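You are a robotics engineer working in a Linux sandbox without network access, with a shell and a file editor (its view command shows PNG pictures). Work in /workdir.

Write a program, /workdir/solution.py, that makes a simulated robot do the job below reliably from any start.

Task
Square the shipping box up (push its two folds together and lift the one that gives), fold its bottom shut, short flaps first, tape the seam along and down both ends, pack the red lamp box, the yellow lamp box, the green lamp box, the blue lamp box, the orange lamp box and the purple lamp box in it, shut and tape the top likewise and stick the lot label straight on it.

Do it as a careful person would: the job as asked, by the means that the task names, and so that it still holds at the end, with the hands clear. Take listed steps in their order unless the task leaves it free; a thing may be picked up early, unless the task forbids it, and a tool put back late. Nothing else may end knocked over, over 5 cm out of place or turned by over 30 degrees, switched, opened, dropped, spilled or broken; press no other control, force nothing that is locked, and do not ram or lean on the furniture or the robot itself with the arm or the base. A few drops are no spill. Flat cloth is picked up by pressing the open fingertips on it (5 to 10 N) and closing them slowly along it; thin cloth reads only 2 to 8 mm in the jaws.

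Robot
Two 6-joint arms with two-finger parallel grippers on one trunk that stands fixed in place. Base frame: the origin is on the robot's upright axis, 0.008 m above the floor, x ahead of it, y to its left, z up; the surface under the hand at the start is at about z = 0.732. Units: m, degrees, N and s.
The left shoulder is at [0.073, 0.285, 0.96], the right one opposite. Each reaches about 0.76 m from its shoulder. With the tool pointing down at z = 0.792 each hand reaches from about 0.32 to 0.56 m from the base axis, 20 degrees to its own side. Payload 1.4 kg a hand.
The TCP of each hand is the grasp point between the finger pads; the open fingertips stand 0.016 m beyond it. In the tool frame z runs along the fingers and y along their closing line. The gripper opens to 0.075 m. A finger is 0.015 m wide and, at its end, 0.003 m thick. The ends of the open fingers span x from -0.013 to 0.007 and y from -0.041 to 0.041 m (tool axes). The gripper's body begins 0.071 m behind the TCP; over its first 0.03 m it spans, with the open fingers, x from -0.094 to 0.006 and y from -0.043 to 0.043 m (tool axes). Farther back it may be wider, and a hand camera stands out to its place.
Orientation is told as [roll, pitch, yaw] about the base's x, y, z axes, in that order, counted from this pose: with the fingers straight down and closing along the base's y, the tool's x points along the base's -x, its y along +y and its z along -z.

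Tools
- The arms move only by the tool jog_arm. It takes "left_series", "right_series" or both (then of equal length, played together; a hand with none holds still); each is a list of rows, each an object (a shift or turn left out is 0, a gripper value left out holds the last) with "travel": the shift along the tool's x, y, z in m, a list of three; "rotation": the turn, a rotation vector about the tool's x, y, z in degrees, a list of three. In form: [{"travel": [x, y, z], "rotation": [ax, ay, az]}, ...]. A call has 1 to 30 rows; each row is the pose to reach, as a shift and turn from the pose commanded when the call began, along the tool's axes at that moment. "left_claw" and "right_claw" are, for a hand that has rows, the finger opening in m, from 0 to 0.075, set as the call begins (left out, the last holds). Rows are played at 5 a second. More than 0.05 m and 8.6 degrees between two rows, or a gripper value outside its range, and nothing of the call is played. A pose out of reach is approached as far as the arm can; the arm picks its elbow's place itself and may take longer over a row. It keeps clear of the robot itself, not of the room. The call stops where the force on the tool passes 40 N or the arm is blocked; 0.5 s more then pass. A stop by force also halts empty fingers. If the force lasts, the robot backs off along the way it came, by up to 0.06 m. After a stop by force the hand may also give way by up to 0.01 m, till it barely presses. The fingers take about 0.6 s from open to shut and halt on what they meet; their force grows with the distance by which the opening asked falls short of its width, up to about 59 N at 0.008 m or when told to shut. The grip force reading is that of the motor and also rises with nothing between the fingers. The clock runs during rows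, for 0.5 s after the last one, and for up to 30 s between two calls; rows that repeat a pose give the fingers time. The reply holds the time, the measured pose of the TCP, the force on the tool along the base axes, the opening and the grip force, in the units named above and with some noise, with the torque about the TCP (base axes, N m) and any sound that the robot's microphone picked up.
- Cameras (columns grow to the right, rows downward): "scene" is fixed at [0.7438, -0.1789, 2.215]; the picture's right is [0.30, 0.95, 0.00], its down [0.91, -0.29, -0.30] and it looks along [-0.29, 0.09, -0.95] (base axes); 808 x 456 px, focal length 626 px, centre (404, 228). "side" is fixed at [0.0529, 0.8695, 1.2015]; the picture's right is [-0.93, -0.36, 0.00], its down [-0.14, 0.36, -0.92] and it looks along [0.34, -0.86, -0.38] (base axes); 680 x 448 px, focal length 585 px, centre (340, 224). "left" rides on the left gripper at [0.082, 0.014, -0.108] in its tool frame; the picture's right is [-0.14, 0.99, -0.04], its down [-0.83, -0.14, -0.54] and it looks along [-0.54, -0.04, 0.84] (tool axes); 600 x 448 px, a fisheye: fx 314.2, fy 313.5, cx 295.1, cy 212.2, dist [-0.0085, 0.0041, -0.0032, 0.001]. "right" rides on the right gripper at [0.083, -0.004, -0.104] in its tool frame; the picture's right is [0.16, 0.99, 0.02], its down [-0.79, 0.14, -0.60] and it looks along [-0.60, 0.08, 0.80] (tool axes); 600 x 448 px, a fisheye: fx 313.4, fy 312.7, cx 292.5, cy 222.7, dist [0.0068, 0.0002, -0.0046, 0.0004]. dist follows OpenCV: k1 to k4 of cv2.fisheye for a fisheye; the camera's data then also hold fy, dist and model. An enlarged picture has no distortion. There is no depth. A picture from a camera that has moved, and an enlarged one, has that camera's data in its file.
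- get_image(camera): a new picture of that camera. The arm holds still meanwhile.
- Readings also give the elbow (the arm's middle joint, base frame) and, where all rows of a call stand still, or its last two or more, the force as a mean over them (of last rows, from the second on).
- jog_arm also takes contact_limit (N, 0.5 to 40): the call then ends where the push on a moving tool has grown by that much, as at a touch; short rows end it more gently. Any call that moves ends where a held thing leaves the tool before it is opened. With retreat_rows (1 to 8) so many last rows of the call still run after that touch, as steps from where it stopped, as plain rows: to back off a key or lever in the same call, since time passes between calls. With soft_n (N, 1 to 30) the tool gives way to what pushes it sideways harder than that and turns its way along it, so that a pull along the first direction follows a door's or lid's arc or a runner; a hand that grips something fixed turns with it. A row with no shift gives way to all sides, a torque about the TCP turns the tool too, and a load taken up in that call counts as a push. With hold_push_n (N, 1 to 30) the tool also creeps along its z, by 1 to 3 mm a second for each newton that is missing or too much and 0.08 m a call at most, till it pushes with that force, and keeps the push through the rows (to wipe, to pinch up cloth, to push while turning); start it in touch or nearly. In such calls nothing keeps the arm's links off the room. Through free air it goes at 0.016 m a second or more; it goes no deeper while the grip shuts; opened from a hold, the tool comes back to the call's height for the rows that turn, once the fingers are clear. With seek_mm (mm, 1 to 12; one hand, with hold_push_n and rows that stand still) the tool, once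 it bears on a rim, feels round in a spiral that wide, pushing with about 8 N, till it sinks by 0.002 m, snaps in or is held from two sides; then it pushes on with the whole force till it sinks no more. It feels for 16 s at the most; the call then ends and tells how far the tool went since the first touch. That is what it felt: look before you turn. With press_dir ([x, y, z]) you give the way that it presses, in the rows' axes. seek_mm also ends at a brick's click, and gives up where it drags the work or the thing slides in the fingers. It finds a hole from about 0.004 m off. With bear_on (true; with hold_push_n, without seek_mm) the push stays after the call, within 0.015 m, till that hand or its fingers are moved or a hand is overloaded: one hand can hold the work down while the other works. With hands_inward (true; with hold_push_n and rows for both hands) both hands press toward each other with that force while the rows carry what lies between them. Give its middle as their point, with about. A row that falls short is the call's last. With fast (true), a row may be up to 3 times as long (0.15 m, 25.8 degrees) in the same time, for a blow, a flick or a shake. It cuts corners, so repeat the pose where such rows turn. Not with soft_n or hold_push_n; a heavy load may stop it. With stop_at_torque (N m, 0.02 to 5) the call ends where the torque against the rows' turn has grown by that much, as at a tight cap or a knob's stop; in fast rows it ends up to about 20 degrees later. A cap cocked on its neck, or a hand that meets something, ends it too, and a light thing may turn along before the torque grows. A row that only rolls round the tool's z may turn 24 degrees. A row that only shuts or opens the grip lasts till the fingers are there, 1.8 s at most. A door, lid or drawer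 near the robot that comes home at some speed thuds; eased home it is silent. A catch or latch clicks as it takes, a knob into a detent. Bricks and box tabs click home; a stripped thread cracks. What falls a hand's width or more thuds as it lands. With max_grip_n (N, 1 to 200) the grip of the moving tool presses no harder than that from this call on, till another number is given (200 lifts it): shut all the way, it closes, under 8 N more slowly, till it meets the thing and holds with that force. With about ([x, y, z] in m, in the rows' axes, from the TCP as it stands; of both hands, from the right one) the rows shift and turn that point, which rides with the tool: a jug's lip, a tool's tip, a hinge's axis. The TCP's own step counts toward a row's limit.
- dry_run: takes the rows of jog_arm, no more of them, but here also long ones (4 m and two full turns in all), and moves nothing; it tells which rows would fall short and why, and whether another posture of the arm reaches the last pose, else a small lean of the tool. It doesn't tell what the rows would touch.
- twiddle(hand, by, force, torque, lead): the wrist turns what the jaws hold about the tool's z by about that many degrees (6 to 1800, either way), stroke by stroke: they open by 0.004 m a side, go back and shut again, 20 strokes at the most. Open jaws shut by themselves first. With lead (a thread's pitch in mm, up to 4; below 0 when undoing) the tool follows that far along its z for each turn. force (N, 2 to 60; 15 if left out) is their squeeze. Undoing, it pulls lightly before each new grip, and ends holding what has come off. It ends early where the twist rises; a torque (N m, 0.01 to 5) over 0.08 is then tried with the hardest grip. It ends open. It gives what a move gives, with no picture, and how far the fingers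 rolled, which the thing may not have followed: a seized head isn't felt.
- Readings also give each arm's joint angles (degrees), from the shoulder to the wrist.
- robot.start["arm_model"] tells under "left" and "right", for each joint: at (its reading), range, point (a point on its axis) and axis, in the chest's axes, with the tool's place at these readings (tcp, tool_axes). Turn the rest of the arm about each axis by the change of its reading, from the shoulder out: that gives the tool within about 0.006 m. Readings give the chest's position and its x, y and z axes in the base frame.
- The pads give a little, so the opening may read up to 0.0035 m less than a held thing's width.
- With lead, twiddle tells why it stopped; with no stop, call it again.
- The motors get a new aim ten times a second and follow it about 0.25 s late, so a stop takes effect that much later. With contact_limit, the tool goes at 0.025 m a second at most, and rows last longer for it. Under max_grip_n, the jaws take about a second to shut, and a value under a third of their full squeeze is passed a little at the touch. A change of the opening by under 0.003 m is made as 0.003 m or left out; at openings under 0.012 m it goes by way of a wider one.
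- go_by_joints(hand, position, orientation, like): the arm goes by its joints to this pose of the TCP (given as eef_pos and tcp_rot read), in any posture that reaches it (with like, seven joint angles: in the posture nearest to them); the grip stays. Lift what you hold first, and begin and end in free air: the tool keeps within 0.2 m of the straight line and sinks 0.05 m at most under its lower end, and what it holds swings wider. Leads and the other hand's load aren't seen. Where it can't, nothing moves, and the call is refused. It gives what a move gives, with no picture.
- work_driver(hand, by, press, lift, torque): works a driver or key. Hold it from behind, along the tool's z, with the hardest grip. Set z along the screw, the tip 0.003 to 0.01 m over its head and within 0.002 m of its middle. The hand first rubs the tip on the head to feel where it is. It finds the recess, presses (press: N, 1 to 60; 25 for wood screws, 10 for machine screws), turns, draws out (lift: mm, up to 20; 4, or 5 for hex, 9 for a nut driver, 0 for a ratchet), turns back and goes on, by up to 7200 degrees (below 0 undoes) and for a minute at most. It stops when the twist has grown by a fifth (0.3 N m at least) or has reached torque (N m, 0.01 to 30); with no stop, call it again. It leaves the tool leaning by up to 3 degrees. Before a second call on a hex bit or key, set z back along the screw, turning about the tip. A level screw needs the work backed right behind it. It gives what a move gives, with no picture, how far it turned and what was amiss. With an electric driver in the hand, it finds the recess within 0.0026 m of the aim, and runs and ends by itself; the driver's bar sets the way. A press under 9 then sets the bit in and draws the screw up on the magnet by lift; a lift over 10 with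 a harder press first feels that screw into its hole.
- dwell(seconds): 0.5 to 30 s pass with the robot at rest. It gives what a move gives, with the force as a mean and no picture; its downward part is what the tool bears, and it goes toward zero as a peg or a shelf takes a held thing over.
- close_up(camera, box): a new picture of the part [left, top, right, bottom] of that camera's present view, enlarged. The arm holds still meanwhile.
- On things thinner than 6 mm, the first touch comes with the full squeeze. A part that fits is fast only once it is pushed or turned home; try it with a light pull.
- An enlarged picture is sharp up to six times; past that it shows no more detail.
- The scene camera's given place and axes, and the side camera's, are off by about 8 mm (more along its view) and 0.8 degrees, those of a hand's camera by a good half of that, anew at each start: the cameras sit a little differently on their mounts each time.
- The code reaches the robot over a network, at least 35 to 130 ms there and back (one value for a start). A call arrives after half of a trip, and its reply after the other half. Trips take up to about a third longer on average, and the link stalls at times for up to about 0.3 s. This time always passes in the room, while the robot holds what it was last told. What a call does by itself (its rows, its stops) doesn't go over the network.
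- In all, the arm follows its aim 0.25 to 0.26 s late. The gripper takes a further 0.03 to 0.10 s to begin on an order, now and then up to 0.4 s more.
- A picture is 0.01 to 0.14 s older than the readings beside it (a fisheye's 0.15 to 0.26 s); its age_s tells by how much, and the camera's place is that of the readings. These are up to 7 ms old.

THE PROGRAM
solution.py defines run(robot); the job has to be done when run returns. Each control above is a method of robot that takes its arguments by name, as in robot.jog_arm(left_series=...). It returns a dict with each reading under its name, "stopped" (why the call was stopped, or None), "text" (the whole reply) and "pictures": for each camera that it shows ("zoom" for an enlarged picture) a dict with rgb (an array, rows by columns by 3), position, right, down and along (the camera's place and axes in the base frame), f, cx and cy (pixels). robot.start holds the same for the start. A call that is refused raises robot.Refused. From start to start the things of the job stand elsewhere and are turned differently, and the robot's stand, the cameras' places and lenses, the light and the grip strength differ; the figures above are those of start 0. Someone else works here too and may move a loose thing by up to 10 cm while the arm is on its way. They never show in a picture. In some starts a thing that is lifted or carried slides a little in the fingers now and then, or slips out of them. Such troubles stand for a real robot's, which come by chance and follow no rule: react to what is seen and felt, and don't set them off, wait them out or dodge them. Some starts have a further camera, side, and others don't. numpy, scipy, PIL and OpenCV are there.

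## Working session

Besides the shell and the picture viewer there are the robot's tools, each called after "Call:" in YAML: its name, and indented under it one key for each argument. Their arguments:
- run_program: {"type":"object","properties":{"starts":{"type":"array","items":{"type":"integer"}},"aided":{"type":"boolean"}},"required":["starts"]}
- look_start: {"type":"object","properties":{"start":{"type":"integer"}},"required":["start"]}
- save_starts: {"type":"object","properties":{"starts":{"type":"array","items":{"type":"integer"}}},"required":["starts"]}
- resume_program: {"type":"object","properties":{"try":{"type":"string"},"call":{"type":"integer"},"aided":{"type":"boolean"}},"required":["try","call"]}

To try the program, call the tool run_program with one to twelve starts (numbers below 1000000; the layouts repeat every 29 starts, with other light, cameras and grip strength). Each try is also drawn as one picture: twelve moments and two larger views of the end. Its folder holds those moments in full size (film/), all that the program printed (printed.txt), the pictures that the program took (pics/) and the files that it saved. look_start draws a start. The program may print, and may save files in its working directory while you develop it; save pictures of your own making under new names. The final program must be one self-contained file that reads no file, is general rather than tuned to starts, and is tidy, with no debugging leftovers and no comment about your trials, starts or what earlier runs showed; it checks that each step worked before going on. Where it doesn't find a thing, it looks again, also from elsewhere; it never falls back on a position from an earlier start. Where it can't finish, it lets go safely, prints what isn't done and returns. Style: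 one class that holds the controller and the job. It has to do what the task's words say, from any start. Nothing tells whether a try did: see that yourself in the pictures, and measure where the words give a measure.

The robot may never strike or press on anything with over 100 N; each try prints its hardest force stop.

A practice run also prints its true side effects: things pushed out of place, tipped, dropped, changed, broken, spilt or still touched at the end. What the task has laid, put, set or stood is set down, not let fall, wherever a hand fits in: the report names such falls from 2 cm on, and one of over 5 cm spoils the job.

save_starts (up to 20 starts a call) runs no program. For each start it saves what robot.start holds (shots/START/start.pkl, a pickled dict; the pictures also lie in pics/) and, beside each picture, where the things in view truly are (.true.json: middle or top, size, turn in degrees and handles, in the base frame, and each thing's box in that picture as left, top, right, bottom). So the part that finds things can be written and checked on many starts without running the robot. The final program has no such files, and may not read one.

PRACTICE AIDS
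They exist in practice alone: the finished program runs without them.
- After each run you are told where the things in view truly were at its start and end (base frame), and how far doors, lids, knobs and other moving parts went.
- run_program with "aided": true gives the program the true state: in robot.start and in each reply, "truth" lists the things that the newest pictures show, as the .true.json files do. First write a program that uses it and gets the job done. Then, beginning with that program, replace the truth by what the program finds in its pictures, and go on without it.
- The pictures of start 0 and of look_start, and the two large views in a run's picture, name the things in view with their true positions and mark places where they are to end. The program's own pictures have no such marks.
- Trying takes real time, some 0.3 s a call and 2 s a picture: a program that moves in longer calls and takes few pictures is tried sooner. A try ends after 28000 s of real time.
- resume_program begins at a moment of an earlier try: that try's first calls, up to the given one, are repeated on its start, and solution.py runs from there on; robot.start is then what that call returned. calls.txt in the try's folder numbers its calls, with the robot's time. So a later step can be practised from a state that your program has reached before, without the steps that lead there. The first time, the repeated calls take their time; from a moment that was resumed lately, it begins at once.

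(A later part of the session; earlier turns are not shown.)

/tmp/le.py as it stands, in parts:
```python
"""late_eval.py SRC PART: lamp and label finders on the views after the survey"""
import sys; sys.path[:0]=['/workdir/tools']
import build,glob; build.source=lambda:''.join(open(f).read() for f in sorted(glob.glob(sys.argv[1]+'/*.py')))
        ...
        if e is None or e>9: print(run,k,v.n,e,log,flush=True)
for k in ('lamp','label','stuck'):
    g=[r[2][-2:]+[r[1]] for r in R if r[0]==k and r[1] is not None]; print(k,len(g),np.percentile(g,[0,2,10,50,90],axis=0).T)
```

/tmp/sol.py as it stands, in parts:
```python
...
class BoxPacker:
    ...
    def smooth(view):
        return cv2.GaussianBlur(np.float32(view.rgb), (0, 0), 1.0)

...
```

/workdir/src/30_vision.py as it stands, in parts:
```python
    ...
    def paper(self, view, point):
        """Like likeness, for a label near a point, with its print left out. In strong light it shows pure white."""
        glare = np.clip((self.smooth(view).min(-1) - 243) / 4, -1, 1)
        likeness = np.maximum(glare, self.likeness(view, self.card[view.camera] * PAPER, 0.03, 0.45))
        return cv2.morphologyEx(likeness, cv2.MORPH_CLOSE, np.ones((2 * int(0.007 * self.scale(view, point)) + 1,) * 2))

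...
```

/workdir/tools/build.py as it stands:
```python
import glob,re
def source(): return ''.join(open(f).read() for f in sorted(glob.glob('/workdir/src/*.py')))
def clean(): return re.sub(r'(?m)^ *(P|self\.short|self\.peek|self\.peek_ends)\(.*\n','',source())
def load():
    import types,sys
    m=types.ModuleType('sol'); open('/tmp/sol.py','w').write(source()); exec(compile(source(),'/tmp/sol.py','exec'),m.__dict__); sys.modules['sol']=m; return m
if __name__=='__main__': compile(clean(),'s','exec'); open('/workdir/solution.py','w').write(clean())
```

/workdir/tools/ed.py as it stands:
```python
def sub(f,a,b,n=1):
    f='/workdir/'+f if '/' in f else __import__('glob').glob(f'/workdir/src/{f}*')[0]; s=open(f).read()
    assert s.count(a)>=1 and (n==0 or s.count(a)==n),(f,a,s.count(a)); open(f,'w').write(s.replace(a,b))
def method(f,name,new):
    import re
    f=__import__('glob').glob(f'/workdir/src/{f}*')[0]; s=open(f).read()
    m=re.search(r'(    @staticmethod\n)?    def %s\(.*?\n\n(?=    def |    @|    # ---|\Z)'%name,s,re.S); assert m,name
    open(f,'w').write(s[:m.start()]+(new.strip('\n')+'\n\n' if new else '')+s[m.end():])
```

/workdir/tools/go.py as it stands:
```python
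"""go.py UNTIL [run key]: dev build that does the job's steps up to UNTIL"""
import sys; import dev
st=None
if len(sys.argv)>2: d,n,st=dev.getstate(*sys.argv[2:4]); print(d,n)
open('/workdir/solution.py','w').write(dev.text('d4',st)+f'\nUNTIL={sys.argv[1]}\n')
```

View /workdir/view/a.png

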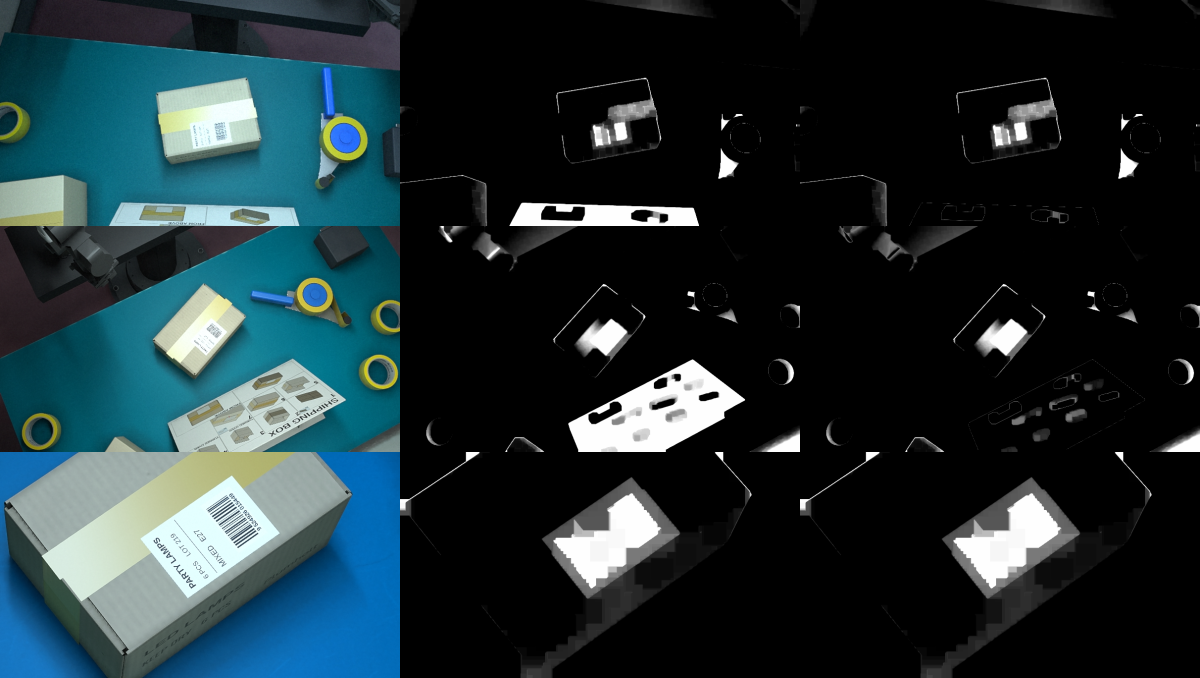

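```bash
cd /workdir; cat > /tmp/ed3.py <<'E'
import sys; sys.path[:0]=['/workdir/tools']
from ed import *
sub('30','glare = np.clip((self.smooth(view).min(-1) - 243) / 4, -1, 1)','glare = np.clip((self.smooth(view) - (200, 225, 238)).min(-1) / 6, -1, 1)')
sub('30','In strong light it shows pure white.','In strong light it shows all but white.')
E
./py /tmp/ed3.py; sed -i "s/for k in ('lamp','label','stuck')/for k in ('label','stuck')/" /tmp/le.py; ./py /tmp/le.py /workdir/src; cd tools; ../py go.py 19
```

```text
Traceback (most recent call last):
  File "/tmp/le.py", line 20, in <module>
    k='label' if z<.09 else 'stuck'; p=b.spot_label(v,*((b.places['label'],.13) if z<.09 else (b.label_place(),.04)))
                                       ~~~~~~~~~~~~^^^^^^^^^^^^^^^^^^^^^^^^^^^^^^^^^^^^^^^^^^^^^^^^^^^^^^^^^^^^^^^^^^
  File "/tmp/sol.py", line 1040, in spot_label
    place, score = self.search(view, self.small_patches(view, likeness, centre), shape, guess, reach, np.arange(-180, 0, 6))
                   ~~~~~~~~~~~^^^^^^^^^^^^^^^^^^^^^^^^^^^^^^^^^^^^^^^^^^^^^^^^^^^^^^^^^^^^^^^^^^^^^^^^^^^^^^^^^^^^^^^^^^^^^^
  File "/tmp/le.py", line 14, in <lambda>
    for m in ('search','fit'): setattr(b,m,lambda *a,m=m,**k:(lambda r:(log.append(round(float(r[1]),2)),r)[1])(getattr(BoxPacker,m)(b,*a,**k)))
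                                                                                                                ~~~~~~~~~~~~~~~~~~~~^^^^^^^^^^
  File "/tmp/sol.py", line 829, in search
    scores = ranks = cv2.matchTemplate(level, template, cv2.TM_CCORR)
                     ~~~~~~~~~~~~~~~~~^^^^^^^^^^^^^^^^^^^^^^^^^^^^^^^
cv2.error: OpenCV(4.12.0) /io/opencv/modules/imgproc/src/templmatch.cpp:1168: error: (-215:Assertion failed) (depth == CV_8U || depth == CV_32F) && type == _templ.type() && _img.dims() <= 2 in function 'matchTemplate'
```

```bash
cd /workdir; sed -i 's/self.smooth(view) - (200, 225, 238))/self.smooth(view) - np.float32([200, 225, 238]))/' src/30_vision.py; ./py /tmp/le.py /workdir/src; cd tools; ../py go.py 19
```

```text
144_start229 stuck 540 None [-0.4, 0.06]
144_start232 stuck 509 None [0.77, 0.45]
145_start249 stuck 576 9.1 [0.81, 0.67]
145_start249 stuck 577 9.5 [0.78, 0.7]
label 60 [[0.85   0.8554 0.899  0.92   0.94  ]
 [0.91   0.93   0.959  1.     1.    ]
 [0.8    1.018  1.2    2.95   5.04  ]]
stuck 81 [[0.76  0.77  0.78  0.84  0.91 ]
 [0.66  0.676 0.69  0.7   1.   ]
 [0.1   0.2   0.5   1.7   3.1  ]]
```

Call:
run_program:
  starts: [1003,262,263,264,265,266,267,268,269,270,271,272]
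  aided: true

```text
start 1003: the program ran to its end; ended at 1241 s after 568 calls; force stops 0; side effects: none; picture: runs/149_start1003/film.png
truly, at the start (base frame, m): red lamp box middle [0.6, -0.232, 0.787], turned -146.0 degrees; shipping box inside top [0.456, 0.149, 0.824], turned -86.0 degrees; yellow lamp box middle [0.384, -0.202, 0.787], turned 75.0 degrees; green lamp box middle [0.462, -0.434, 0.787], turned 131.0 degrees; blue lamp box middle [0.529, -0.375, 0.787], turned -83.0 degrees; orange lamp box middle [0.399, -0.304, 0.787], turned -175.0 degrees; purple lamp box middle [0.49, -0.188, 0.787], turned -64.0 degrees; lot label middle [0.462, 0.494, 0.82], turned -90.0 degrees; shipping box back bottom flap middle [0.422, -0.004, 0.756], turned to 0.0 degrees (shut 90.0, open 0.0); shipping box front bottom flap middle [0.412, 0.146, 0.747], turned to 0.0 degrees (shut 90.0, open 0.0); shipping box left bottom flap middle [0.413, 0.181, 0.754], turned to 0.0 degrees (shut 90.0, open 0.0); shipping box right bottom flap middle [0.428, -0.039, 0.75], turned to -0.0 degrees (shut 90.0, open 0.0); shipping box back wall middle [0.515, 0.002, 0.756], turned to 178.0 degrees (shut 90.0, open 0.0); shipping box left wall middle [0.503, 0.187, 0.754], turned to 2.0 degrees (shut 90.0, open 0.0); shipping box right wall middle [0.518, -0.033, 0.75], turned to 2.0 degrees (shut 90.0, open 0.0); shipping box back top flap middle [0.609, 0.009, 0.756], turned to 0.0 degrees (shut 90.0, open 0.0)
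truly, at the end (base frame, m): shipping box middle [0.518, 0.079, 0.803], turned -70.0 degrees; red lamp box middle [0.463, 0.132, 0.794], turned 109.0 degrees; shipping box inside top [0.446, 0.052, 0.753], turned -70.0 degrees; yellow lamp box middle [0.515, 0.006, 0.794], turned -160.0 degrees; green lamp box middle [0.491, 0.067, 0.79], turned -158.0 degrees; blue lamp box middle [0.406, 0.112, 0.794], turned 109.0 degrees; orange lamp box middle [0.457, -0.013, 0.794], turned -70.0 degrees; purple lamp box middle [0.43, 0.051, 0.79], turned 20.0 degrees; lot label middle [0.483, 0.065, 0.86], turned -160.0 degrees; shipping box left top flap middle [0.421, 0.12, 0.855], turned to 89.9 degrees (shut 90.0, open 0.0); shipping box left wall middle [0.407, 0.156, 0.803], turned to 88.9 degrees (shut 90.0, open 0.0); label feeder middle [0.5, 0.494, 0.783], turned -90.0 degrees; shipping box right top flap middle [0.472, -0.018, 0.855], turned to 89.9 degrees (shut 90.0, open 0.0)
truly, parts that move: shipping box back bottom flap turns from 90 (shut) to 0 (open) degrees: 0 at the start, -5.5 to 90.3 on the way, 90 at the end; shipping box front bottom flap turns from 90 (shut) to 0 (open) degrees: 0 at the start, -3.6 to 90.3 on the way, 90 at the end; shipping box left bottom flap turns from 90 (shut) to 0 (open) degrees: 0 at the start, 0 to 110.1 on the way, 89.7 at the end; shipping box right bottom flap turns from 90 (shut) to 0 (open) degrees: -0 at the start, -0 to 110.8 on the way, 89.8 at the end; shipping box back wall turns from 90 (shut) to 0 (open) degrees: 178 at the start, 45 to 178 on the way, 91.1 at the end; shipping box left wall turns from 90 (shut) to 0 (open) degrees: 2 at the start, 2 to 135 on the way, 88.9 at the end; shipping box right wall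 turns from 90 (shut) to 0 (open) degrees: 2 at the start, 2 to 89.9 on the way, 88.9 at the end; shipping box back top flap turns from 90 (shut) to 0 (open) degrees: 0 at the start, -3.1 to 90.3 on the way, 90.2 at the end

start 262: the program ran to its end; ended at 1236 s after 554 calls; force stops 0; side effects: none; picture: runs/149_start262/film.png
truly, at the start (base frame, m): red lamp box middle [0.44, -0.463, 0.78], turned -162.0 degrees; shipping box inside top [0.399, 0.007, 0.816], turned -78.0 degrees; yellow lamp box middle [0.415, -0.3, 0.78], turned 118.0 degrees; green lamp box middle [0.693, -0.321, 0.78], turned -69.0 degrees; blue lamp box middle [0.608, -0.332, 0.78], turned 47.0 degrees; orange lamp box middle [0.518, -0.373, 0.78], turned -122.0 degrees; purple lamp box middle [0.526, -0.454, 0.78], turned 157.0 degrees; lot label middle [0.416, 0.466, 0.813], turned -91.0 degrees; shipping box left bottom flap middle [0.353, 0.033, 0.746], turned to 0.0 degrees (shut 90.0, open 0.0); shipping box front bottom flap middle [0.356, -0.002, 0.74], turned to 0.0 degrees (shut 90.0, open 0.0); shipping box right bottom flap middle [0.397, -0.183, 0.742], turned to -0.0 degrees (shut 90.0, open 0.0); shipping box back bottom flap middle [0.386, -0.149, 0.749], turned to 0.0 degrees (shut 90.0, open 0.0); shipping box left wall middle [0.441, 0.051, 0.746], turned to 2.0 degrees (shut 90.0, open 0.0); shipping box right wall middle [0.485, -0.165, 0.742], turned to 2.0 degrees (shut 90.0, open 0.0); shipping box back wall middle [0.478, -0.13, 0.749], turned to 178.0 degrees (shut 90.0, open 0.0); shipping box left top flap middle [0.529, 0.069, 0.746], turned to 0.0 degrees (shut 90.0, open 0.0)
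truly, at the end (base frame, m): shipping box middle [0.526, 0.003, 0.795], turned -70.0 degrees; red lamp box middle [0.47, 0.054, 0.787], turned 110.0 degrees; shipping box inside top [0.454, -0.023, 0.746], turned -70.0 degrees; yellow lamp box middle [0.521, -0.073, 0.787], turned -71.0 degrees; green lamp box middle [0.497, -0.01, 0.783], turned 110.0 degrees; blue lamp box middle [0.413, 0.036, 0.787], turned 109.0 degrees; orange lamp box middle [0.462, -0.094, 0.787], turned 109.0 degrees; purple lamp box middle [0.435, -0.026, 0.783], turned 20.0 degrees; lot label middle [0.489, -0.013, 0.853], turned -160.0 degrees; label feeder middle [0.454, 0.465, 0.775], turned -91.0 degrees
truly, parts that move: shipping box left bottom flap turns from 90 (shut) to 0 (open) degrees: 0 at the start, 0 to 112.3 on the way, 89.7 at the end; shipping box front bottom flap turns from 90 (shut) to 0 (open) degrees: 0 at the start, -5.7 to 90.3 on the way, 90 at the end; shipping box right bottom flap turns from 90 (shut) to 0 (open) degrees: -0 at the start, -0 to 110.5 on the way, 89.7 at the end; shipping box back bottom flap turns from 90 (shut) to 0 (open) degrees: 0 at the start, -5.5 to 90.3 on the way, 90 at the end; shipping box left wall turns from 90 (shut) to 0 (open) degrees: 2 at the start, 2 to 135 on the way, 88.6 at the end; shipping box right wall turns from 90 (shut) to 0 (open) degrees: 2 at the start, 2 to 135 on the way, 88.6 at the end; shipping box back wall turns from 90 (shut) to 0 (open) degrees: 178 at the start, 45 to 178 on the way, 91.4 at the end; shipping box left top flap turns from 90 (shut) to 0 (open) degrees: 0 at the start, 0 to 98.1 on the way, 89.9 at the end

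start 263: the program ran to its end; ended at 1156 s after 525 calls; force stops 0; side effects: none; picture: runs/149_start263/film.png
truly, at the start (base frame, m): shipping box middle [0.429, 0.145, 0.745], turned -77.0 degrees; red lamp box middle [0.451, -0.41, 0.785], turned 179.0 degrees; shipping box inside top [0.38, 0.134, 0.822], turned -77.0 degrees; yellow lamp box middle [0.359, -0.21, 0.785], turned 90.0 degrees; green lamp box middle [0.455, -0.294, 0.785], turned -42.0 degrees; blue lamp box middle [0.486, -0.196, 0.785], turned 94.0 degrees; orange lamp box middle [0.569, -0.193, 0.785], turned -45.0 degrees; purple lamp box middle [0.582, -0.324, 0.785], turned -174.0 degrees; lot label middle [0.554, 0.525, 0.818], turned -90.0 degrees; shipping box back bottom flap middle [0.371, -0.022, 0.754], turned to 0.0 degrees (shut 90.0, open 0.0); shipping box front bottom flap middle [0.337, 0.125, 0.745], turned to 0.0 degrees (shut 90.0, open 0.0); shipping box left bottom flap middle [0.333, 0.16, 0.752], turned to 0.0 degrees (shut 90.0, open 0.0); shipping box right bottom flap middle [0.382, -0.055, 0.748], turned to -0.0 degrees (shut 90.0, open 0.0); shipping box back wall middle [0.462, -0.001, 0.754], turned to 178.0 degrees (shut 90.0, open 0.0); shipping box left wall middle [0.421, 0.18, 0.752], turned to 2.0 degrees (shut 90.0, open 0.0); shipping box right wall middle [0.47, -0.035, 0.748], turned to 2.0 degrees (shut 90.0, open 0.0)
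truly, at the end (base frame, m): shipping box middle [0.523, 0.083, 0.801], turned -66.0 degrees; red lamp box middle [0.463, 0.129, 0.793], turned 112.0 degrees; shipping box inside top [0.453, 0.052, 0.751], turned -66.0 degrees; yellow lamp box middle [0.525, 0.005, 0.793], turned -155.0 degrees; green lamp box middle [0.496, 0.067, 0.789], turned 116.0 degrees; blue lamp box middle [0.408, 0.104, 0.793], turned 24.0 degrees; orange lamp box middle [0.467, -0.019, 0.793], turned -64.0 degrees; purple lamp box middle [0.438, 0.041, 0.789], turned 115.0 degrees; lot label middle [0.487, 0.066, 0.858], turned -155.0 degrees; packing tape roll middle [0.552, -0.494, 0.767], turned 50.0 degrees; shipping box left top flap middle [0.424, 0.117, 0.853], turned to 89.8 degrees (shut 90.0, open 0.0)
truly, parts that move: shipping box back bottom flap turns from 90 (shut) to 0 (open) degrees: 0 at the start, -5.3 to 90.3 on the way, 90 at the end; shipping box front bottom flap turns from 90 (shut) to 0 (open) degrees: 0 at the start, -6.3 to 90.3 on the way, 90 at the end; shipping box left bottom flap turns from 90 (shut) to 0 (open) degrees: 0 at the start, 0 to 110.8 on the way, 89.7 at the end; shipping box right bottom flap turns from 90 (shut) to 0 (open) degrees: -0 at the start, -0 to 110.2 on the way, 89.8 at the end; shipping box back wall turns from 90 (shut) to 0 (open) degrees: 178 at the start, 45 to 178 on the way, 92 at the end; shipping box left wall turns from 90 (shut) to 0 (open) degrees: 2 at the start, 2 to 135 on the way, 88 at the end; shipping box right wall turns from 90 (shut) to 0 (open) degrees: 2 at the start, 2 to 91.7 on the way, 88 at the end; shipping box left top flap turns from 90 (shut) to 0 (open) degrees: 0 at the start, 0 to 101.9 on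 the way, 89.8 at the end

start 264: the program ran to its end; ended at 1100 s after 510 calls; force stops 0; side effects: none; picture: runs/149_start264/film.png
truly, at the start (base frame, m): shipping box middle [0.472, 0.069, 0.735], turned -88.0 degrees; red lamp box middle [0.316, -0.224, 0.777], turned 42.0 degrees; shipping box inside top [0.423, 0.068, 0.811], turned -88.0 degrees; yellow lamp box middle [0.383, -0.257, 0.777], turned -160.0 degrees; green lamp box middle [0.384, -0.418, 0.777], turned -133.0 degrees; blue lamp box middle [0.371, -0.509, 0.777], turned 38.0 degrees; orange lamp box middle [0.493, -0.281, 0.777], turned 177.0 degrees; purple lamp box middle [0.378, -0.332, 0.777], turned -2.0 degrees; lot label middle [0.499, 0.501, 0.808], turned -67.0 degrees; shipping box back bottom flap middle [0.383, -0.083, 0.744], turned to 0.0 degrees (shut 90.0, open 0.0); shipping box front bottom flap middle [0.379, 0.066, 0.735], turned to 0.0 degrees (shut 90.0, open 0.0); shipping box left bottom flap middle [0.382, 0.102, 0.741], turned to 0.0 degrees (shut 90.0, open 0.0); shipping box back wall middle [0.477, -0.081, 0.744], turned to 178.0 degrees (shut 90.0, open 0.0); shipping box left wall middle [0.471, 0.104, 0.741], turned to 2.0 degrees (shut 90.0, open 0.0); shipping box back top flap middle [0.57, -0.078, 0.744], turned to 0.0 degrees (shut 90.0, open 0.0); shipping box front top flap middle [0.566, 0.072, 0.735], turned to 0.0 degrees (shut 90.0, open 0.0)
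truly, at the end (base frame, m): shipping box middle [0.523, 0.089, 0.79], turned -67.0 degrees; red lamp box middle [0.477, 0.132, 0.784], turned -160.0 degrees; shipping box inside top [0.453, 0.059, 0.741], turned -67.0 degrees; yellow lamp box middle [0.526, 0.013, 0.784], turned -159.0 degrees; green lamp box middle [0.501, 0.078, 0.78], turned -68.0 degrees; blue lamp box middle [0.415, 0.113, 0.784], turned -71.0 degrees; orange lamp box middle [0.467, -0.011, 0.784], turned 19.0 degrees; purple lamp box middle [0.44, 0.052, 0.78], turned 20.0 degrees; lot label middle [0.489, 0.072, 0.848], turned -157.0 degrees; shipping box right top flap middle [0.481, -0.01, 0.842], turned to 89.8 degrees (shut 90.0, open 0.0); shipping box back top flap middle [0.418, 0.042, 0.846], turned to 90.1 degrees (shut 90.0, open 0.0); shipping box left wall middle [0.41, 0.161, 0.79], turned to 88.7 degrees (shut 90.0, open 0.0); shipping box left top flap middle [0.425, 0.126, 0.842], turned to 89.8 degrees (shut 90.0, open 0.0); blue tape gun middle [0.472, 0.342, 0.762], turned 4.0 degrees; shipping box back wall middle [0.383, 0.027, 0.79], turned to 91.3 degrees (shut 90.0, open 0.0); shipping box right wall middle [0.496, -0.045, 0.79], turned to 88.7 degrees (shut 90.0, open 0.0)
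truly, parts that move: shipping box back bottom flap turns from 90 (shut) to 0 (open) degrees: 0 at the start, -4.4 to 90.3 on the way, 90 at the end; shipping box front bottom flap turns from 90 (shut) to 0 (open) degrees: 0 at the start, -4.6 to 90.3 on the way, 90 at the end; shipping box left bottom flap turns from 90 (shut) to 0 (open) degrees: 0 at the start, 0 to 112.1 on the way, 89.7 at the end; shipping box back wall turns from 90 (shut) to 0 (open) degrees: 178 at the start, 45 to 178 on the way, 91.3 at the end; shipping box left wall turns from 90 (shut) to 0 (open) degrees: 2 at the start, 2 to 135 on the way, 88.7 at the end; shipping box back top flap turns from 90 (shut) to 0 (open) degrees: 0 at the start, -7.6 to 90.3 on the way, 90.1 at the end; shipping box front top flap turns from 90 (shut) to 0 (open) degrees: 0 at the start, -0.5 to 90.3 on the way, 90.1 at the end; shipping box left top flap turns from 90 (shut) to 0 (open) degrees: 0 at the start, 0 to 99.8 on the way, 89.8 at the end

start 265: the program ran to its end; ended at 1230 s after 565 calls; force stops 0; side effects: none; picture: runs/149_start265/film.png
truly, at the start (base frame, m): red lamp box middle [0.634, -0.303, 0.788], turned 45.0 degrees; shipping box inside top [0.464, 0.133, 0.824], turned -106.0 degrees; yellow lamp box middle [0.554, -0.217, 0.788], turned 139.0 degrees; green lamp box middle [0.428, -0.367, 0.788], turned 16.0 degrees; blue lamp box middle [0.517, -0.28, 0.788], turned -49.0 degrees; orange lamp box middle [0.439, -0.18, 0.788], turned 75.0 degrees; purple lamp box middle [0.609, -0.391, 0.788], turned -122.0 degrees; lot label middle [0.504, 0.481, 0.821], turned -62.0 degrees; shipping box back bottom flap middle [0.38, 0.001, 0.757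], turned to 0.0 degrees (shut 90.0, open 0.0); shipping box right bottom flap middle [0.374, -0.034, 0.75], turned to -0.0 degrees (shut 90.0, open 0.0); shipping box front bottom flap middle [0.421, 0.145, 0.747], turned to 0.0 degrees (shut 90.0, open 0.0); shipping box left bottom flap middle [0.434, 0.178, 0.754], turned to 0.0 degrees (shut 90.0, open 0.0); shipping box back wall middle [0.47, -0.025, 0.757], turned to 178.0 degrees (shut 90.0, open 0.0); shipping box right wall middle [0.46, -0.059, 0.75], turned to 2.0 degrees (shut 90.0, open 0.0); shipping box left wall middle [0.521, 0.153, 0.754], turned to 2.0 degrees (shut 90.0, open 0.0); shipping box back top flap middle [0.56, -0.051, 0.757], turned to 0.0 degrees (shut 90.0, open 0.0)
truly, at the end (base frame, m): shipping box middle [0.512, 0.087, 0.803], turned -70.0 degrees; red lamp box middle [0.461, 0.135, 0.795], turned -163.0 degrees; shipping box inside top [0.44, 0.061, 0.754], turned -70.0 degrees; yellow lamp box middle [0.508, 0.014, 0.795], turned 107.0 degrees; green lamp box middle [0.486, 0.074, 0.791], turned 109.0 degrees; blue lamp box middle [0.401, 0.117, 0.795], turned -72.0 degrees; orange lamp box middle [0.447, -0.011, 0.795], turned -71.0 degrees; purple lamp box middle [0.423, 0.057, 0.791], turned -71.0 degrees; lot label middle [0.478, 0.072, 0.861], turned -161.0 degrees; shipping box left top flap middle [0.417, 0.129, 0.855], turned to 89.9 degrees (shut 90.0, open 0.0); shipping box left wall middle [0.403, 0.164, 0.803], turned to 88.3 degrees (shut 90.0, open 0.0)
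truly, parts that move: shipping box back bottom flap turns from 90 (shut) to 0 (open) degrees: 0 at the start, -6.4 to 90.3 on the way, 90 at the end; shipping box right bottom flap turns from 90 (shut) to 0 (open) degrees: -0 at the start, -0 to 110.9 on the way, 89.7 at the end; shipping box front bottom flap turns from 90 (shut) to 0 (open) degrees: 0 at the start, -5.3 to 90.3 on the way, 90 at the end; shipping box left bottom flap turns from 90 (shut) to 0 (open) degrees: 0 at the start, 0 to 111.9 on the way, 89.7 at the end; shipping box back wall turns from 90 (shut) to 0 (open) degrees: 178 at the start, 45 to 178 on the way, 91.7 at the end; shipping box right wall turns from 90 (shut) to 0 (open) degrees: 2 at the start, 2 to 135 on the way, 88.3 at the end; shipping box left wall turns from 90 (shut) to 0 (open) degrees: 2 at the start, 2 to 135 on the way, 88.3 at the end; shipping box back top flap turns from 90 (shut) to 0 (open) degrees: 0 at the start, -8.7 to 90.3 on the way, 90.2 at the end

start 266: the program ran to its end; ended at 949 s after 508 calls; force stops 1, the hardest at 44 N; side effects: sc gun on the floor; small carton is still touched; small carton back bottom is still touched; picture: runs/149_start266/film.png
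truly, at the start (base frame, m): shipping box middle [0.518, -0.016, 0.752], turned -78.0 degrees; red lamp box middle [0.575, -0.354, 0.792], turned 81.0 degrees; shipping box inside top [0.47, -0.026, 0.828], turned -78.0 degrees; yellow lamp box middle [0.492, -0.337, 0.792], turned -145.0 degrees; green lamp box middle [0.386, -0.486, 0.792], turned -48.0 degrees; blue lamp box middle [0.397, -0.329, 0.792], turned -104.0 degrees; orange lamp box middle [0.488, -0.498, 0.792], turned -113.0 degrees; purple lamp box middle [0.401, -0.566, 0.792], turned -125.0 degrees; lot label middle [0.498, 0.397, 0.825], turned -123.0 degrees; shipping box back bottom flap middle [0.457, -0.182, 0.761], turned to 0.0 degrees (shut 90.0, open 0.0); label feeder middle [0.529, 0.377, 0.787], turned -123.0 degrees; shipping box back wall middle [0.549, -0.163, 0.761], turned to 178.0 degrees (shut 90.0, open 0.0); blue tape gun middle [0.568, 0.17, 0.779], turned 55.0 degrees; shipping box front bottom flap middle [0.426, -0.035, 0.752], turned to 0.0 degrees (shut 90.0, open 0.0); shipping box left bottom flap middle [0.423, 0.0, 0.758], turned to 0.0 degrees (shut 90.0, open 0.0); shipping box left wall middle [0.511, 0.018, 0.758], turned to 2.0 degrees (shut 90.0, open 0.0)
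truly, at the end (base frame, m): shipping box middle [0.292, 0.302, 0.827], turned -127.0 degrees; red lamp box middle [0.575, -0.354, 0.792], turned 81.0 degrees; shipping box inside top [0.337, 0.267, 0.898], turned -127.0 degrees; yellow lamp box middle [0.492, -0.337, 0.792], turned -145.0 degrees; green lamp box middle [0.386, -0.486, 0.792], turned -48.0 degrees; blue lamp box middle [0.397, -0.329, 0.792], turned -104.0 degrees; orange lamp box middle [0.488, -0.498, 0.792], turned -113.0 degrees; purple lamp box middle [0.401, -0.566, 0.792], turned -125.0 degrees; lot label middle [0.498, 0.398, 0.825], turned -123.0 degrees; shipping box back bottom flap middle [0.361, 0.241, 0.916], turned to 90.3 degrees (shut 90.0, open 0.0); shipping box front bottom flap middle [0.307, 0.291, 0.892], turned to 89.9 degrees (shut 90.0, open 0.0); shipping box right bottom flap middle [0.291, 0.206, 0.901], turned to 90.0 degrees (shut 90.0, open 0.0); shipping box left bottom flap middle [0.378, 0.325, 0.9], turned to 90.0 degrees (shut 90.0, open 0.0); shipping box back wall middle [0.404, 0.208, 0.875], turned to 92.6 degrees (shut 90.0, open 0.0); shipping box right wall middle [0.28, 0.166, 0.852], turned to 87.4 degrees (shut 90.0, open 0.0); shipping box left wall middle [0.416, 0.344, 0.851], turned to 87.4 degrees (shut 90.0, open 0.0)
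truly, parts that move: shipping box back bottom flap turns from 90 (shut) to 0 (open) degrees: 0 at the start, -7 to 90.3 on the way, 90.3 at the end; shipping box back wall turns from 90 (shut) to 0 (open) degrees: 178 at the start, 45 to 178 on the way, 92.6 at the end; shipping box front bottom flap turns from 90 (shut) to 0 (open) degrees: 0 at the start, -1.5 to 90.3 on the way, 89.9 at the end; shipping box left bottom flap turns from 90 (shut) to 0 (open) degrees: 0 at the start, 0 to 108.3 on the way, 90 at the end; shipping box left wall turns from 90 (shut) to 0 (open) degrees: 2 at the start, 2 to 135 on the way, 87.4 at the end; shipping box back top flap turns from 90 (shut) to 0 (open) degrees: 0 at the start, -0.5 to 1.5 on the way, -0.5 at the end; shipping box left top flap turns from 90 (shut) to 0 (open) degrees: 0 at the start, -4.5 to 1.2 on the way, -4.5 at the end; shipping box front top flap turns from 90 (shut) to 0 (open) degrees: 0 at the start, 0 to 0 on the way, 0 at the end

start 267: the program ran to its end; ended at 1150 s after 533 calls; force stops 0; side effects: none; picture: runs/149_start267/film.png
truly, at the start (base frame, m): red lamp box middle [0.498, -0.524, 0.777], turned 70.0 degrees; shipping box inside top [0.45, -0.009, 0.813], turned -81.0 degrees; yellow lamp box middle [0.495, -0.355, 0.777], turned -109.0 degrees; green lamp box middle [0.524, -0.287, 0.777], turned -173.0 degrees; blue lamp box middle [0.408, -0.385, 0.777], turned 87.0 degrees; orange lamp box middle [0.627, -0.336, 0.777], turned 89.0 degrees; purple lamp box middle [0.648, -0.413, 0.777], turned -55.0 degrees; lot label middle [0.488, 0.412, 0.809], turned -63.0 degrees; shipping box left bottom flap middle [0.404, 0.019, 0.743], turned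 to 0.0 degrees (shut 90.0, open 0.0); shipping box front bottom flap middle [0.406, -0.016, 0.736], turned to 0.0 degrees (shut 90.0, open 0.0); shipping box right bottom flap middle [0.44, -0.198, 0.739], turned to -0.0 degrees (shut 90.0, open 0.0); shipping box back bottom flap middle [0.43, -0.164, 0.745], turned to 0.0 degrees (shut 90.0, open 0.0); shipping box left wall middle [0.493, 0.034, 0.743], turned to 2.0 degrees (shut 90.0, open 0.0); shipping box back wall middle [0.523, -0.149, 0.745], turned to 178.0 degrees (shut 90.0, open 0.0); shipping box left top flap middle [0.581, 0.049, 0.743], turned to 0.0 degrees (shut 90.0, open 0.0); shipping box front top flap middle [0.591, 0.015, 0.736], turned to 0.0 degrees (shut 90.0, open 0.0)
truly, at the end (base frame, m): shipping box middle [0.53, 0.001, 0.792], turned -70.0 degrees; red lamp box middle [0.481, 0.052, 0.784], turned -72.0 degrees; shipping box inside top [0.458, -0.025, 0.742], turned -70.0 degrees; yellow lamp box middle [0.531, -0.075, 0.784], turned 108.0 degrees; green lamp box middle [0.506, -0.011, 0.781], turned -162.0 degrees; blue lamp box middle [0.421, 0.032, 0.784], turned -73.0 degrees; orange lamp box middle [0.468, -0.094, 0.784], turned 108.0 degrees; purple lamp box middle [0.442, -0.028, 0.781], turned -71.0 degrees; lot label middle [0.494, -0.012, 0.849], turned -160.0 degrees; shipping box right top flap middle [0.483, -0.096, 0.844], turned to 89.9 degrees (shut 90.0, open 0.0); shipping box back top flap middle [0.423, -0.041, 0.847], turned to 90.2 degrees (shut 90.0, open 0.0); shipping box back wall middle [0.387, -0.054, 0.792], turned to 91.1 degrees (shut 90.0, open 0.0); shipping box right wall middle [0.497, -0.131, 0.792], turned to 88.9 degrees (shut 90.0, open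 0.0)
truly, parts that move: shipping box left bottom flap turns from 90 (shut) to 0 (open) degrees: 0 at the start, 0 to 112.9 on the way, 89.7 at the end; shipping box front bottom flap turns from 90 (shut) to 0 (open) degrees: 0 at the start, -5.6 to 90.3 on the way, 90 at the end; shipping box right bottom flap turns from 90 (shut) to 0 (open) degrees: -0 at the start, -0.1 to 108.7 on the way, 89.7 at the end; shipping box back bottom flap turns from 90 (shut) to 0 (open) degrees: 0 at the start, -6.4 to 90.3 on the way, 90 at the end; shipping box left wall turns from 90 (shut) to 0 (open) degrees: 2 at the start, 2 to 135 on the way, 88.9 at the end; shipping box back wall turns from 90 (shut) to 0 (open) degrees: 178 at the start, 45 to 178 on the way, 91.1 at the end; shipping box left top flap turns from 90 (shut) to 0 (open) degrees: 0 at the start, -0.1 to 99.2 on the way, 89.9 at the end; shipping box front top flap turns from 90 (shut) to 0 (open) degrees: 0 at the start, -0.4 to 90.3 on the way, 90.2 at the end

start 268: the program ran to its end; ended at 1154 s after 531 calls; force stops 0; side effects: none; picture: runs/149_start268/film.png
truly, at the start (base frame, m): red lamp box middle [0.494, -0.196, 0.789], turned -7.0 degrees; shipping box inside top [0.446, 0.123, 0.825], turned -89.0 degrees; yellow lamp box middle [0.41, -0.208, 0.789], turned -167.0 degrees; green lamp box middle [0.49, -0.315, 0.789], turned 150.0 degrees; blue lamp box middle [0.579, -0.222, 0.789], turned -10.0 degrees; orange lamp box middle [0.455, -0.453, 0.789], turned 172.0 degrees; purple lamp box middle [0.586, -0.322, 0.789], turned -108.0 degrees; lot label middle [0.403, 0.465, 0.821], turned -85.0 degrees; shipping box front bottom flap middle [0.402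, 0.123, 0.748], turned to 0.0 degrees (shut 90.0, open 0.0); shipping box left bottom flap middle [0.405, 0.158, 0.755], turned to 0.0 degrees (shut 90.0, open 0.0); shipping box back bottom flap middle [0.403, -0.027, 0.757], turned to 0.0 degrees (shut 90.0, open 0.0); shipping box right bottom flap middle [0.408, -0.062, 0.751], turned to -0.0 degrees (shut 90.0, open 0.0); shipping box left wall middle [0.495, 0.159, 0.755], turned to 2.0 degrees (shut 90.0, open 0.0); shipping box back wall middle [0.497, -0.026, 0.757], turned to 178.0 degrees (shut 90.0, open 0.0); blue tape gun middle [0.467, 0.311, 0.775], turned 23.0 degrees; shipping box left top flap middle [0.585, 0.16, 0.755], turned to 0.0 degrees (shut 90.0, open 0.0)
truly, at the end (base frame, m): shipping box middle [0.499, 0.118, 0.804], turned -62.0 degrees; red lamp box middle [0.441, 0.159, 0.797], turned -65.0 degrees; shipping box inside top [0.431, 0.082, 0.754], turned -62.0 degrees; yellow lamp box middle [0.506, 0.045, 0.797], turned 25.0 degrees; green lamp box middle [0.474, 0.102, 0.793], turned -152.0 degrees; blue lamp box middle [0.383, 0.129, 0.797], turned 26.0 degrees; orange lamp box middle [0.449, 0.017, 0.797], turned 26.0 degrees; purple lamp box middle [0.414, 0.079, 0.793], turned 117.0 degrees; lot label middle [0.467, 0.099, 0.861], turned -153.0 degrees; shipping box left top flap middle [0.398, 0.146, 0.856], turned to 89.9 degrees (shut 90.0, open 0.0); shipping box left wall middle [0.379, 0.18, 0.804], turned to 89.1 degrees (shut 90.0, open 0.0); label feeder middle [0.44, 0.468, 0.784], turned -85.0 degrees
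truly, parts that move: shipping box front bottom flap turns from 90 (shut) to 0 (open) degrees: 0 at the start, -5.3 to 90.3 on the way, 90 at the end; shipping box left bottom flap turns from 90 (shut) to 0 (open) degrees: 0 at the start, 0 to 109.9 on the way, 89.7 at the end; shipping box back bottom flap turns from 90 (shut) to 0 (open) degrees: 0 at the start, -5.5 to 90.3 on the way, 90 at the end; shipping box right bottom flap turns from 90 (shut) to 0 (open) degrees: -0 at the start, -0 to 108.9 on the way, 89.7 at the end; shipping box left wall turns from 90 (shut) to 0 (open) degrees: 2 at the start, 2 to 135 on the way, 89.1 at the end; shipping box back wall turns from 90 (shut) to 0 (open) degrees: 178 at the start, 45 to 178 on the way, 90.9 at the end; shipping box left top flap turns from 90 (shut) to 0 (open) degrees: 0 at the start, 0 to 100.4 on the way, 89.9 at the end; shipping box back top flap turns from 90 (shut) to 0 (open) degrees: 0 at the start, -5.7 to 90.3 on the way, 90.2 at the end

start 269: the program ran to its end; ended at 1094 s after 509 calls; force stops 0; side effects: none; picture: runs/149_start269/film.png
truly, at the start (base frame, m): shipping box middle [0.373, 0.03, 0.749], turned -80.0 degrees; red lamp box middle [0.353, -0.513, 0.789], turned -118.0 degrees; shipping box inside top [0.325, 0.021, 0.826], turned -80.0 degrees; yellow lamp box middle [0.393, -0.33, 0.789], turned 113.0 degrees; green lamp box middle [0.431, -0.46, 0.789], turned 86.0 degrees; blue lamp box middle [0.522, -0.24, 0.789], turned 10.0 degrees; orange lamp box middle [0.321, -0.31, 0.789], turned -175.0 degrees; purple lamp box middle [0.564, -0.349, 0.789], turned 174.0 degrees; lot label middle [0.443, 0.488, 0.822], turned -97.0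 degrees; shipping box left bottom flap middle [0.279, 0.049, 0.755], turned to 0.0 degrees (shut 90.0, open 0.0); shipping box front bottom flap middle [0.281, 0.014, 0.749], turned to 0.0 degrees (shut 90.0, open 0.0); shipping box left wall middle [0.368, 0.064, 0.755], turned to 2.0 degrees (shut 90.0, open 0.0); shipping box back bottom flap middle [0.306, -0.134, 0.758], turned to 0.0 degrees (shut 90.0, open 0.0); shipping box back wall middle [0.399, -0.118, 0.758], turned to 178.0 degrees (shut 90.0, open 0.0); shipping box left top flap middle [0.456, 0.08, 0.755], turned to 0.0 degrees (shut 90.0, open 0.0); shipping box front top flap middle [0.466, 0.046, 0.749], turned to 0.0 degrees (shut 90.0, open 0.0)
truly, at the end (base frame, m): shipping box middle [0.523, 0.093, 0.805], turned -67.0 degrees; shipping box inside top [0.453, 0.062, 0.755], turned -67.0 degrees; yellow lamp box middle [0.522, 0.021, 0.796], turned -158.0 degrees; green lamp box middle [0.495, 0.082, 0.792], turned 113.0 degrees; blue lamp box middle [0.412, 0.116, 0.796], turned 21.0 degrees; purple lamp box middle [0.435, 0.062, 0.792], turned -157.0 degrees; lot label middle [0.489, 0.075, 0.862], turned -157.0 degrees; shipping box back top flap middle [0.418, 0.045, 0.86], turned to 90.1 degrees (shut 90.0, open 0.0); shipping box right top flap middle [0.482, -0.006, 0.856], turned to 89.8 degrees (shut 90.0, open 0.0); shipping box back wall middle [0.383, 0.03, 0.805], turned to 90.8 degrees (shut 90.0, open 0.0); shipping box left top flap middle [0.424, 0.129, 0.856], turned to 89.8 degrees (shut 90.0, open 0.0); shipping box left wall middle [0.409, 0.164, 0.805], turned to 89.2 degrees (shut 90.0, open 0.0); blue tape gun middle [0.451, 0.321, 0.776], turned -5.0 degrees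; shipping box right wall middle [0.498, -0.041, 0.805], turned to 89.2 degrees (shut 90.0, open 0.0); label feeder middle [0.481, 0.484, 0.785], turned -97.0 degrees
truly, parts that move: shipping box left bottom flap turns from 90 (shut) to 0 (open) degrees: 0 at the start, 0 to 108.3 on the way, 89.7 at the end; shipping box front bottom flap turns from 90 (shut) to 0 (open) degrees: 0 at the start, -7.5 to 90.3 on the way, 90 at the end; shipping box left wall turns from 90 (shut) to 0 (open) degrees: 2 at the start, 2 to 135 on the way, 89.2 at the end; shipping box back bottom flap turns from 90 (shut) to 0 (open) degrees: 0 at the start, -16 to 90.3 on the way, 90 at the end; shipping box back wall turns from 90 (shut) to 0 (open) degrees: 178 at the start, 45 to 178 on the way, 90.8 at the end; shipping box left top flap turns from 90 (shut) to 0 (open) degrees: 0 at the start, 0 to 96.9 on the way, 89.8 at the end; shipping box front top flap turns from 90 (shut) to 0 (open) degrees: 0 at the start, -0.4 to 90.3 on the way, 90.1 at the end; shipping box back top flap turns from 90 (shut) to 0 (open) degrees: 0 at the start, -10.9 to 90.3 on the way, 90.1 at the end

start 270: the program ran to its end; ended at 1163 s after 506 calls; force stops 0; side effects: none; picture: runs/149_start270/film.png
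truly, at the start (base frame, m): red lamp box middle [0.509, -0.266, 0.775], turned 134.0 degrees; shipping box inside top [0.369, 0.137, 0.81], turned -81.0 degrees; yellow lamp box middle [0.475, -0.203, 0.775], turned -90.0 degrees; green lamp box middle [0.56, -0.38, 0.775], turned -119.0 degrees; blue lamp box middle [0.39, -0.312, 0.775], turned 142.0 degrees; orange lamp box middle [0.37, -0.236, 0.775], turned 73.0 degrees; purple lamp box middle [0.366, -0.42, 0.775], turned 151.0 degrees; lot label middle [0.544, 0.537, 0.806], turned -80.0 degrees; shipping box back bottom flap middle [0.348, -0.018, 0.742], turned to 0.0 degrees (shut 90.0, open 0.0); shipping box right bottom flap middle [0.358, -0.052, 0.736], turned to -0.0 degrees (shut 90.0, open 0.0); shipping box front bottom flap middle [0.325, 0.13, 0.733], turned to 0.0 degrees (shut 90.0, open 0.0); shipping box left bottom flap middle [0.323, 0.166, 0.74], turned to 0.0 degrees (shut 90.0, open 0.0); shipping box back wall middle [0.441, -0.003, 0.742], turned to 178.0 degrees (shut 90.0, open 0.0); shipping box right wall middle [0.446, -0.038, 0.736], turned to 2.0 degrees (shut 90.0, open 0.0); shipping box left wall middle [0.412, 0.18, 0.74], turned to 2.0 degrees (shut 90.0, open 0.0); shipping box back top flap middle [0.534, 0.011, 0.742], turned to 0.0 degrees (shut 90.0, open 0.0)
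truly, at the end (base frame, m): shipping box middle [0.519, 0.094, 0.789], turned -66.0 degrees; red lamp box middle [0.47, 0.141, 0.782], turned 113.0 degrees; shipping box inside top [0.449, 0.063, 0.739], turned -66.0 degrees; yellow lamp box middle [0.526, 0.015, 0.782], turned 22.0 degrees; green lamp box middle [0.497, 0.081, 0.779], turned 113.0 degrees; blue lamp box middle [0.407, 0.116, 0.782], turned 22.0 degrees; orange lamp box middle [0.465, -0.01, 0.782], turned -157.0 degrees; purple lamp box middle [0.436, 0.053, 0.779], turned -157.0 degrees; lot label middle [0.483, 0.076, 0.846], turned -156.0 degrees; shipping box left top flap middle [0.421, 0.129, 0.841], turned to 89.9 degrees (shut 90.0, open 0.0)
truly, parts that move: shipping box back bottom flap turns from 90 (shut) to 0 (open) degrees: 0 at the start, -6.2 to 90.3 on the way, 90 at the end; shipping box right bottom flap turns from 90 (shut) to 0 (open) degrees: -0 at the start, -0 to 110.1 on the way, 89.9 at the end; shipping box front bottom flap turns from 90 (shut) to 0 (open) degrees: 0 at the start, -4.9 to 90.3 on the way, 90 at the end; shipping box left bottom flap turns from 90 (shut) to 0 (open) degrees: 0 at the start, 0 to 112.3 on the way, 89.7 at the end; shipping box back wall turns from 90 (shut) to 0 (open) degrees: 178 at the start, 45 to 178 on the way, 91.5 at the end; shipping box right wall turns from 90 (shut) to 0 (open) degrees: 2 at the start, 2 to 91.7 on the way, 88.5 at the end; shipping box left wall turns from 90 (shut) to 0 (open) degrees: 2 at the start, 2 to 135 on the way, 88.5 at the end; shipping box back top flap turns from 90 (shut) to 0 (open) degrees: 0 at the start, -6 to 90.3 on the way, 90.2 at the end

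start 271: the program ran to its end; ended at 1271 s after 577 calls; force stops 0; side effects: none; picture: runs/149_start271/film.png
truly, at the start (base frame, m): shipping box middle [0.419, 0.146, 0.734], turned -112.0 degrees; red lamp box middle [0.346, -0.217, 0.775], turned 84.0 degrees; shipping box inside top [0.373, 0.165, 0.811], turned -112.0 degrees; yellow lamp box middle [0.43, -0.211, 0.775], turned -143.0 degrees; green lamp box middle [0.424, -0.406, 0.775], turned -8.0 degrees; blue lamp box middle [0.454, -0.281, 0.775], turned -24.0 degrees; orange lamp box middle [0.378, -0.344, 0.775], turned 153.0 degrees; purple lamp box middle [0.572, -0.337, 0.775], turned 121.0 degrees; lot label middle [0.335, 0.534, 0.808], turned -76.0 degrees; shipping box back bottom flap middle [0.275, 0.043, 0.743], turned to 0.0 degrees (shut 90.0, open 0.0); shipping box right bottom flap middle [0.265, 0.009, 0.737], turned to -0.0 degrees (shut 90.0, open 0.0); shipping box back wall middle [0.362, 0.008, 0.743], turned to 178.0 degrees (shut 90.0, open 0.0); shipping box right wall middle [0.348, -0.025, 0.737], turned to 2.0 degrees (shut 90.0, open 0.0); shipping box front bottom flap middle [0.332, 0.182, 0.734], turned to 0.0 degrees (shut 90.0, open 0.0); shipping box back top flap middle [0.449, -0.028, 0.743], turned to 0.0 degrees (shut 90.0, open 0.0); shipping box left bottom flap middle [0.349, 0.213, 0.741], turned to 0.0 degrees (shut 90.0, open 0.0)
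truly, at the end (base frame, m): shipping box middle [0.518, 0.082, 0.79], turned -72.0 degrees; red lamp box middle [0.472, 0.134, 0.782], turned 17.0 degrees; shipping box inside top [0.445, 0.058, 0.74], turned -72.0 degrees; yellow lamp box middle [0.514, 0.01, 0.782], turned -75.0 degrees; green lamp box middle [0.494, 0.072, 0.778], turned 107.0 degrees; blue lamp box middle [0.407, 0.117, 0.782], turned -74.0 degrees; orange lamp box middle [0.45, -0.009, 0.782], turned -73.0 degrees; purple lamp box middle [0.425, 0.058, 0.778], turned 110.0 degrees; lot label middle [0.478, 0.079, 0.848], turned -162.0 degrees; blue tape gun middle [0.388, 0.37, 0.762], turned 14.0 degrees; packing tape roll middle [0.558, -0.469, 0.755], turned -20.0 degrees; shipping box left top flap middle [0.423, 0.127, 0.842], turned to 89.9 degrees (shut 90.0, open 0.0)
truly, parts that move: shipping box back bottom flap turns from 90 (shut) to 0 (open) degrees: 0 at the start, -12.2 to 90.3 on the way, 90 at the end; shipping box right bottom flap turns from 90 (shut) to 0 (open) degrees: -0 at the start, -0 to 107.9 on the way, 89.9 at the end; shipping box back wall turns from 90 (shut) to 0 (open) degrees: 178 at the start, 45 to 178 on the way, 91.1 at the end; shipping box right wall turns from 90 (shut) to 0 (open) degrees: 2 at the start, 2 to 135 on the way, 88.9 at the end; shipping box front bottom flap turns from 90 (shut) to 0 (open) degrees: 0 at the start, -4.2 to 90.3 on the way, 90 at the end; shipping box back top flap turns from 90 (shut) to 0 (open) degrees: 0 at the start, -6.9 to 90.3 on the way, 90.2 at the end; shipping box left bottom flap turns from 90 (shut) to 0 (open) degrees: 0 at the start, 0 to 111.9 on the way, 89.7 at the end; shipping box left wall turns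 from 90 (shut) to 0 (open) degrees: 2 at the start, 2 to 135 on the way, 88.9 at the end

start 272: the program ran to its end; ended at 1252 s after 562 calls; force stops 0; side effects: none; picture: runs/149_start272/film.png
truly, at the start (base frame, m): shipping box middle [0.525, 0.162, 0.736], turned -76.0 degrees; red lamp box middle [0.637, -0.26, 0.777], turned -153.0 degrees; shipping box inside top [0.477, 0.15, 0.813], turned -76.0 degrees; yellow lamp box middle [0.473, -0.367, 0.777], turned -10.0 degrees; green lamp box middle [0.449, -0.21, 0.777], turned 64.0 degrees; blue lamp box middle [0.513, -0.487, 0.777], turned -11.0 degrees; orange lamp box middle [0.625, -0.17, 0.777], turned -23.0 degrees; purple lamp box middle [0.511, -0.153, 0.777], turned 23.0 degrees; lot label middle [0.405, 0.54, 0.809], turned -106.0 degrees; shipping box front bottom flap middle [0.434, 0.14, 0.736], turned to 0.0 degrees (shut 90.0, open 0.0); shipping box back bottom flap middle [0.469, -0.006, 0.745], turned to 0.0 degrees (shut 90.0, open 0.0); shipping box left bottom flap middle [0.429, 0.175, 0.742], turned to 0.0 degrees (shut 90.0, open 0.0); shipping box right bottom flap middle [0.481, -0.039, 0.738], turned to -0.0 degrees (shut 90.0, open 0.0); shipping box back wall middle [0.56, 0.017, 0.745], turned to 178.0 degrees (shut 90.0, open 0.0); shipping box left wall middle [0.517, 0.196, 0.742], turned to 2.0 degrees (shut 90.0, open 0.0)
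truly, at the end (base frame, m): shipping box middle [0.539, 0.018, 0.791], turned -67.0 degrees; red lamp box middle [0.487, 0.062, 0.784], turned -70.0 degrees; shipping box inside top [0.469, -0.012, 0.742], turned -67.0 degrees; yellow lamp box middle [0.537, -0.057, 0.784], turned -160.0 degrees; green lamp box middle [0.514, 0.006, 0.78], turned -158.0 degrees; blue lamp box middle [0.426, 0.041, 0.784], turned -159.0 degrees; orange lamp box middle [0.481, -0.082, 0.784], turned -68.0 degrees; purple lamp box middle [0.452, -0.018, 0.78], turned -158.0 degrees; lot label middle [0.504, 0.002, 0.849], turned -157.0 degrees; label feeder middle [0.441, 0.529, 0.772], turned -106.0 degrees
truly, parts that move: shipping box front bottom flap turns from 90 (shut) to 0 (open) degrees: 0 at the start, -6.6 to 90.3 on the way, 90 at the end; shipping box back bottom flap turns from 90 (shut) to 0 (open) degrees: 0 at the start, -4.1 to 90.3 on the way, 90 at the end; shipping box left bottom flap turns from 90 (shut) to 0 (open) degrees: 0 at the start, 0 to 111.2 on the way, 89.7 at the end; shipping box right bottom flap turns from 90 (shut) to 0 (open) degrees: -0 at the start, -0 to 111.2 on the way, 89.9 at the end; shipping box back wall turns from 90 (shut) to 0 (open) degrees: 178 at the start, 45 to 178 on the way, 91.3 at the end; shipping box left wall turns from 90 (shut) to 0 (open) degrees: 2 at the start, 2 to 135 on the way, 88.7 at the end; shipping box left top flap turns from 90 (shut) to 0 (open) degrees: 0 at the start, 0 to 101.7 on the way, 89.9 at the end; shipping box front top flap turns from 90 (shut) to 0 (open) degrees: 0 at the start, -0.4 to 90.3 on the way, 90.2 at the end
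```

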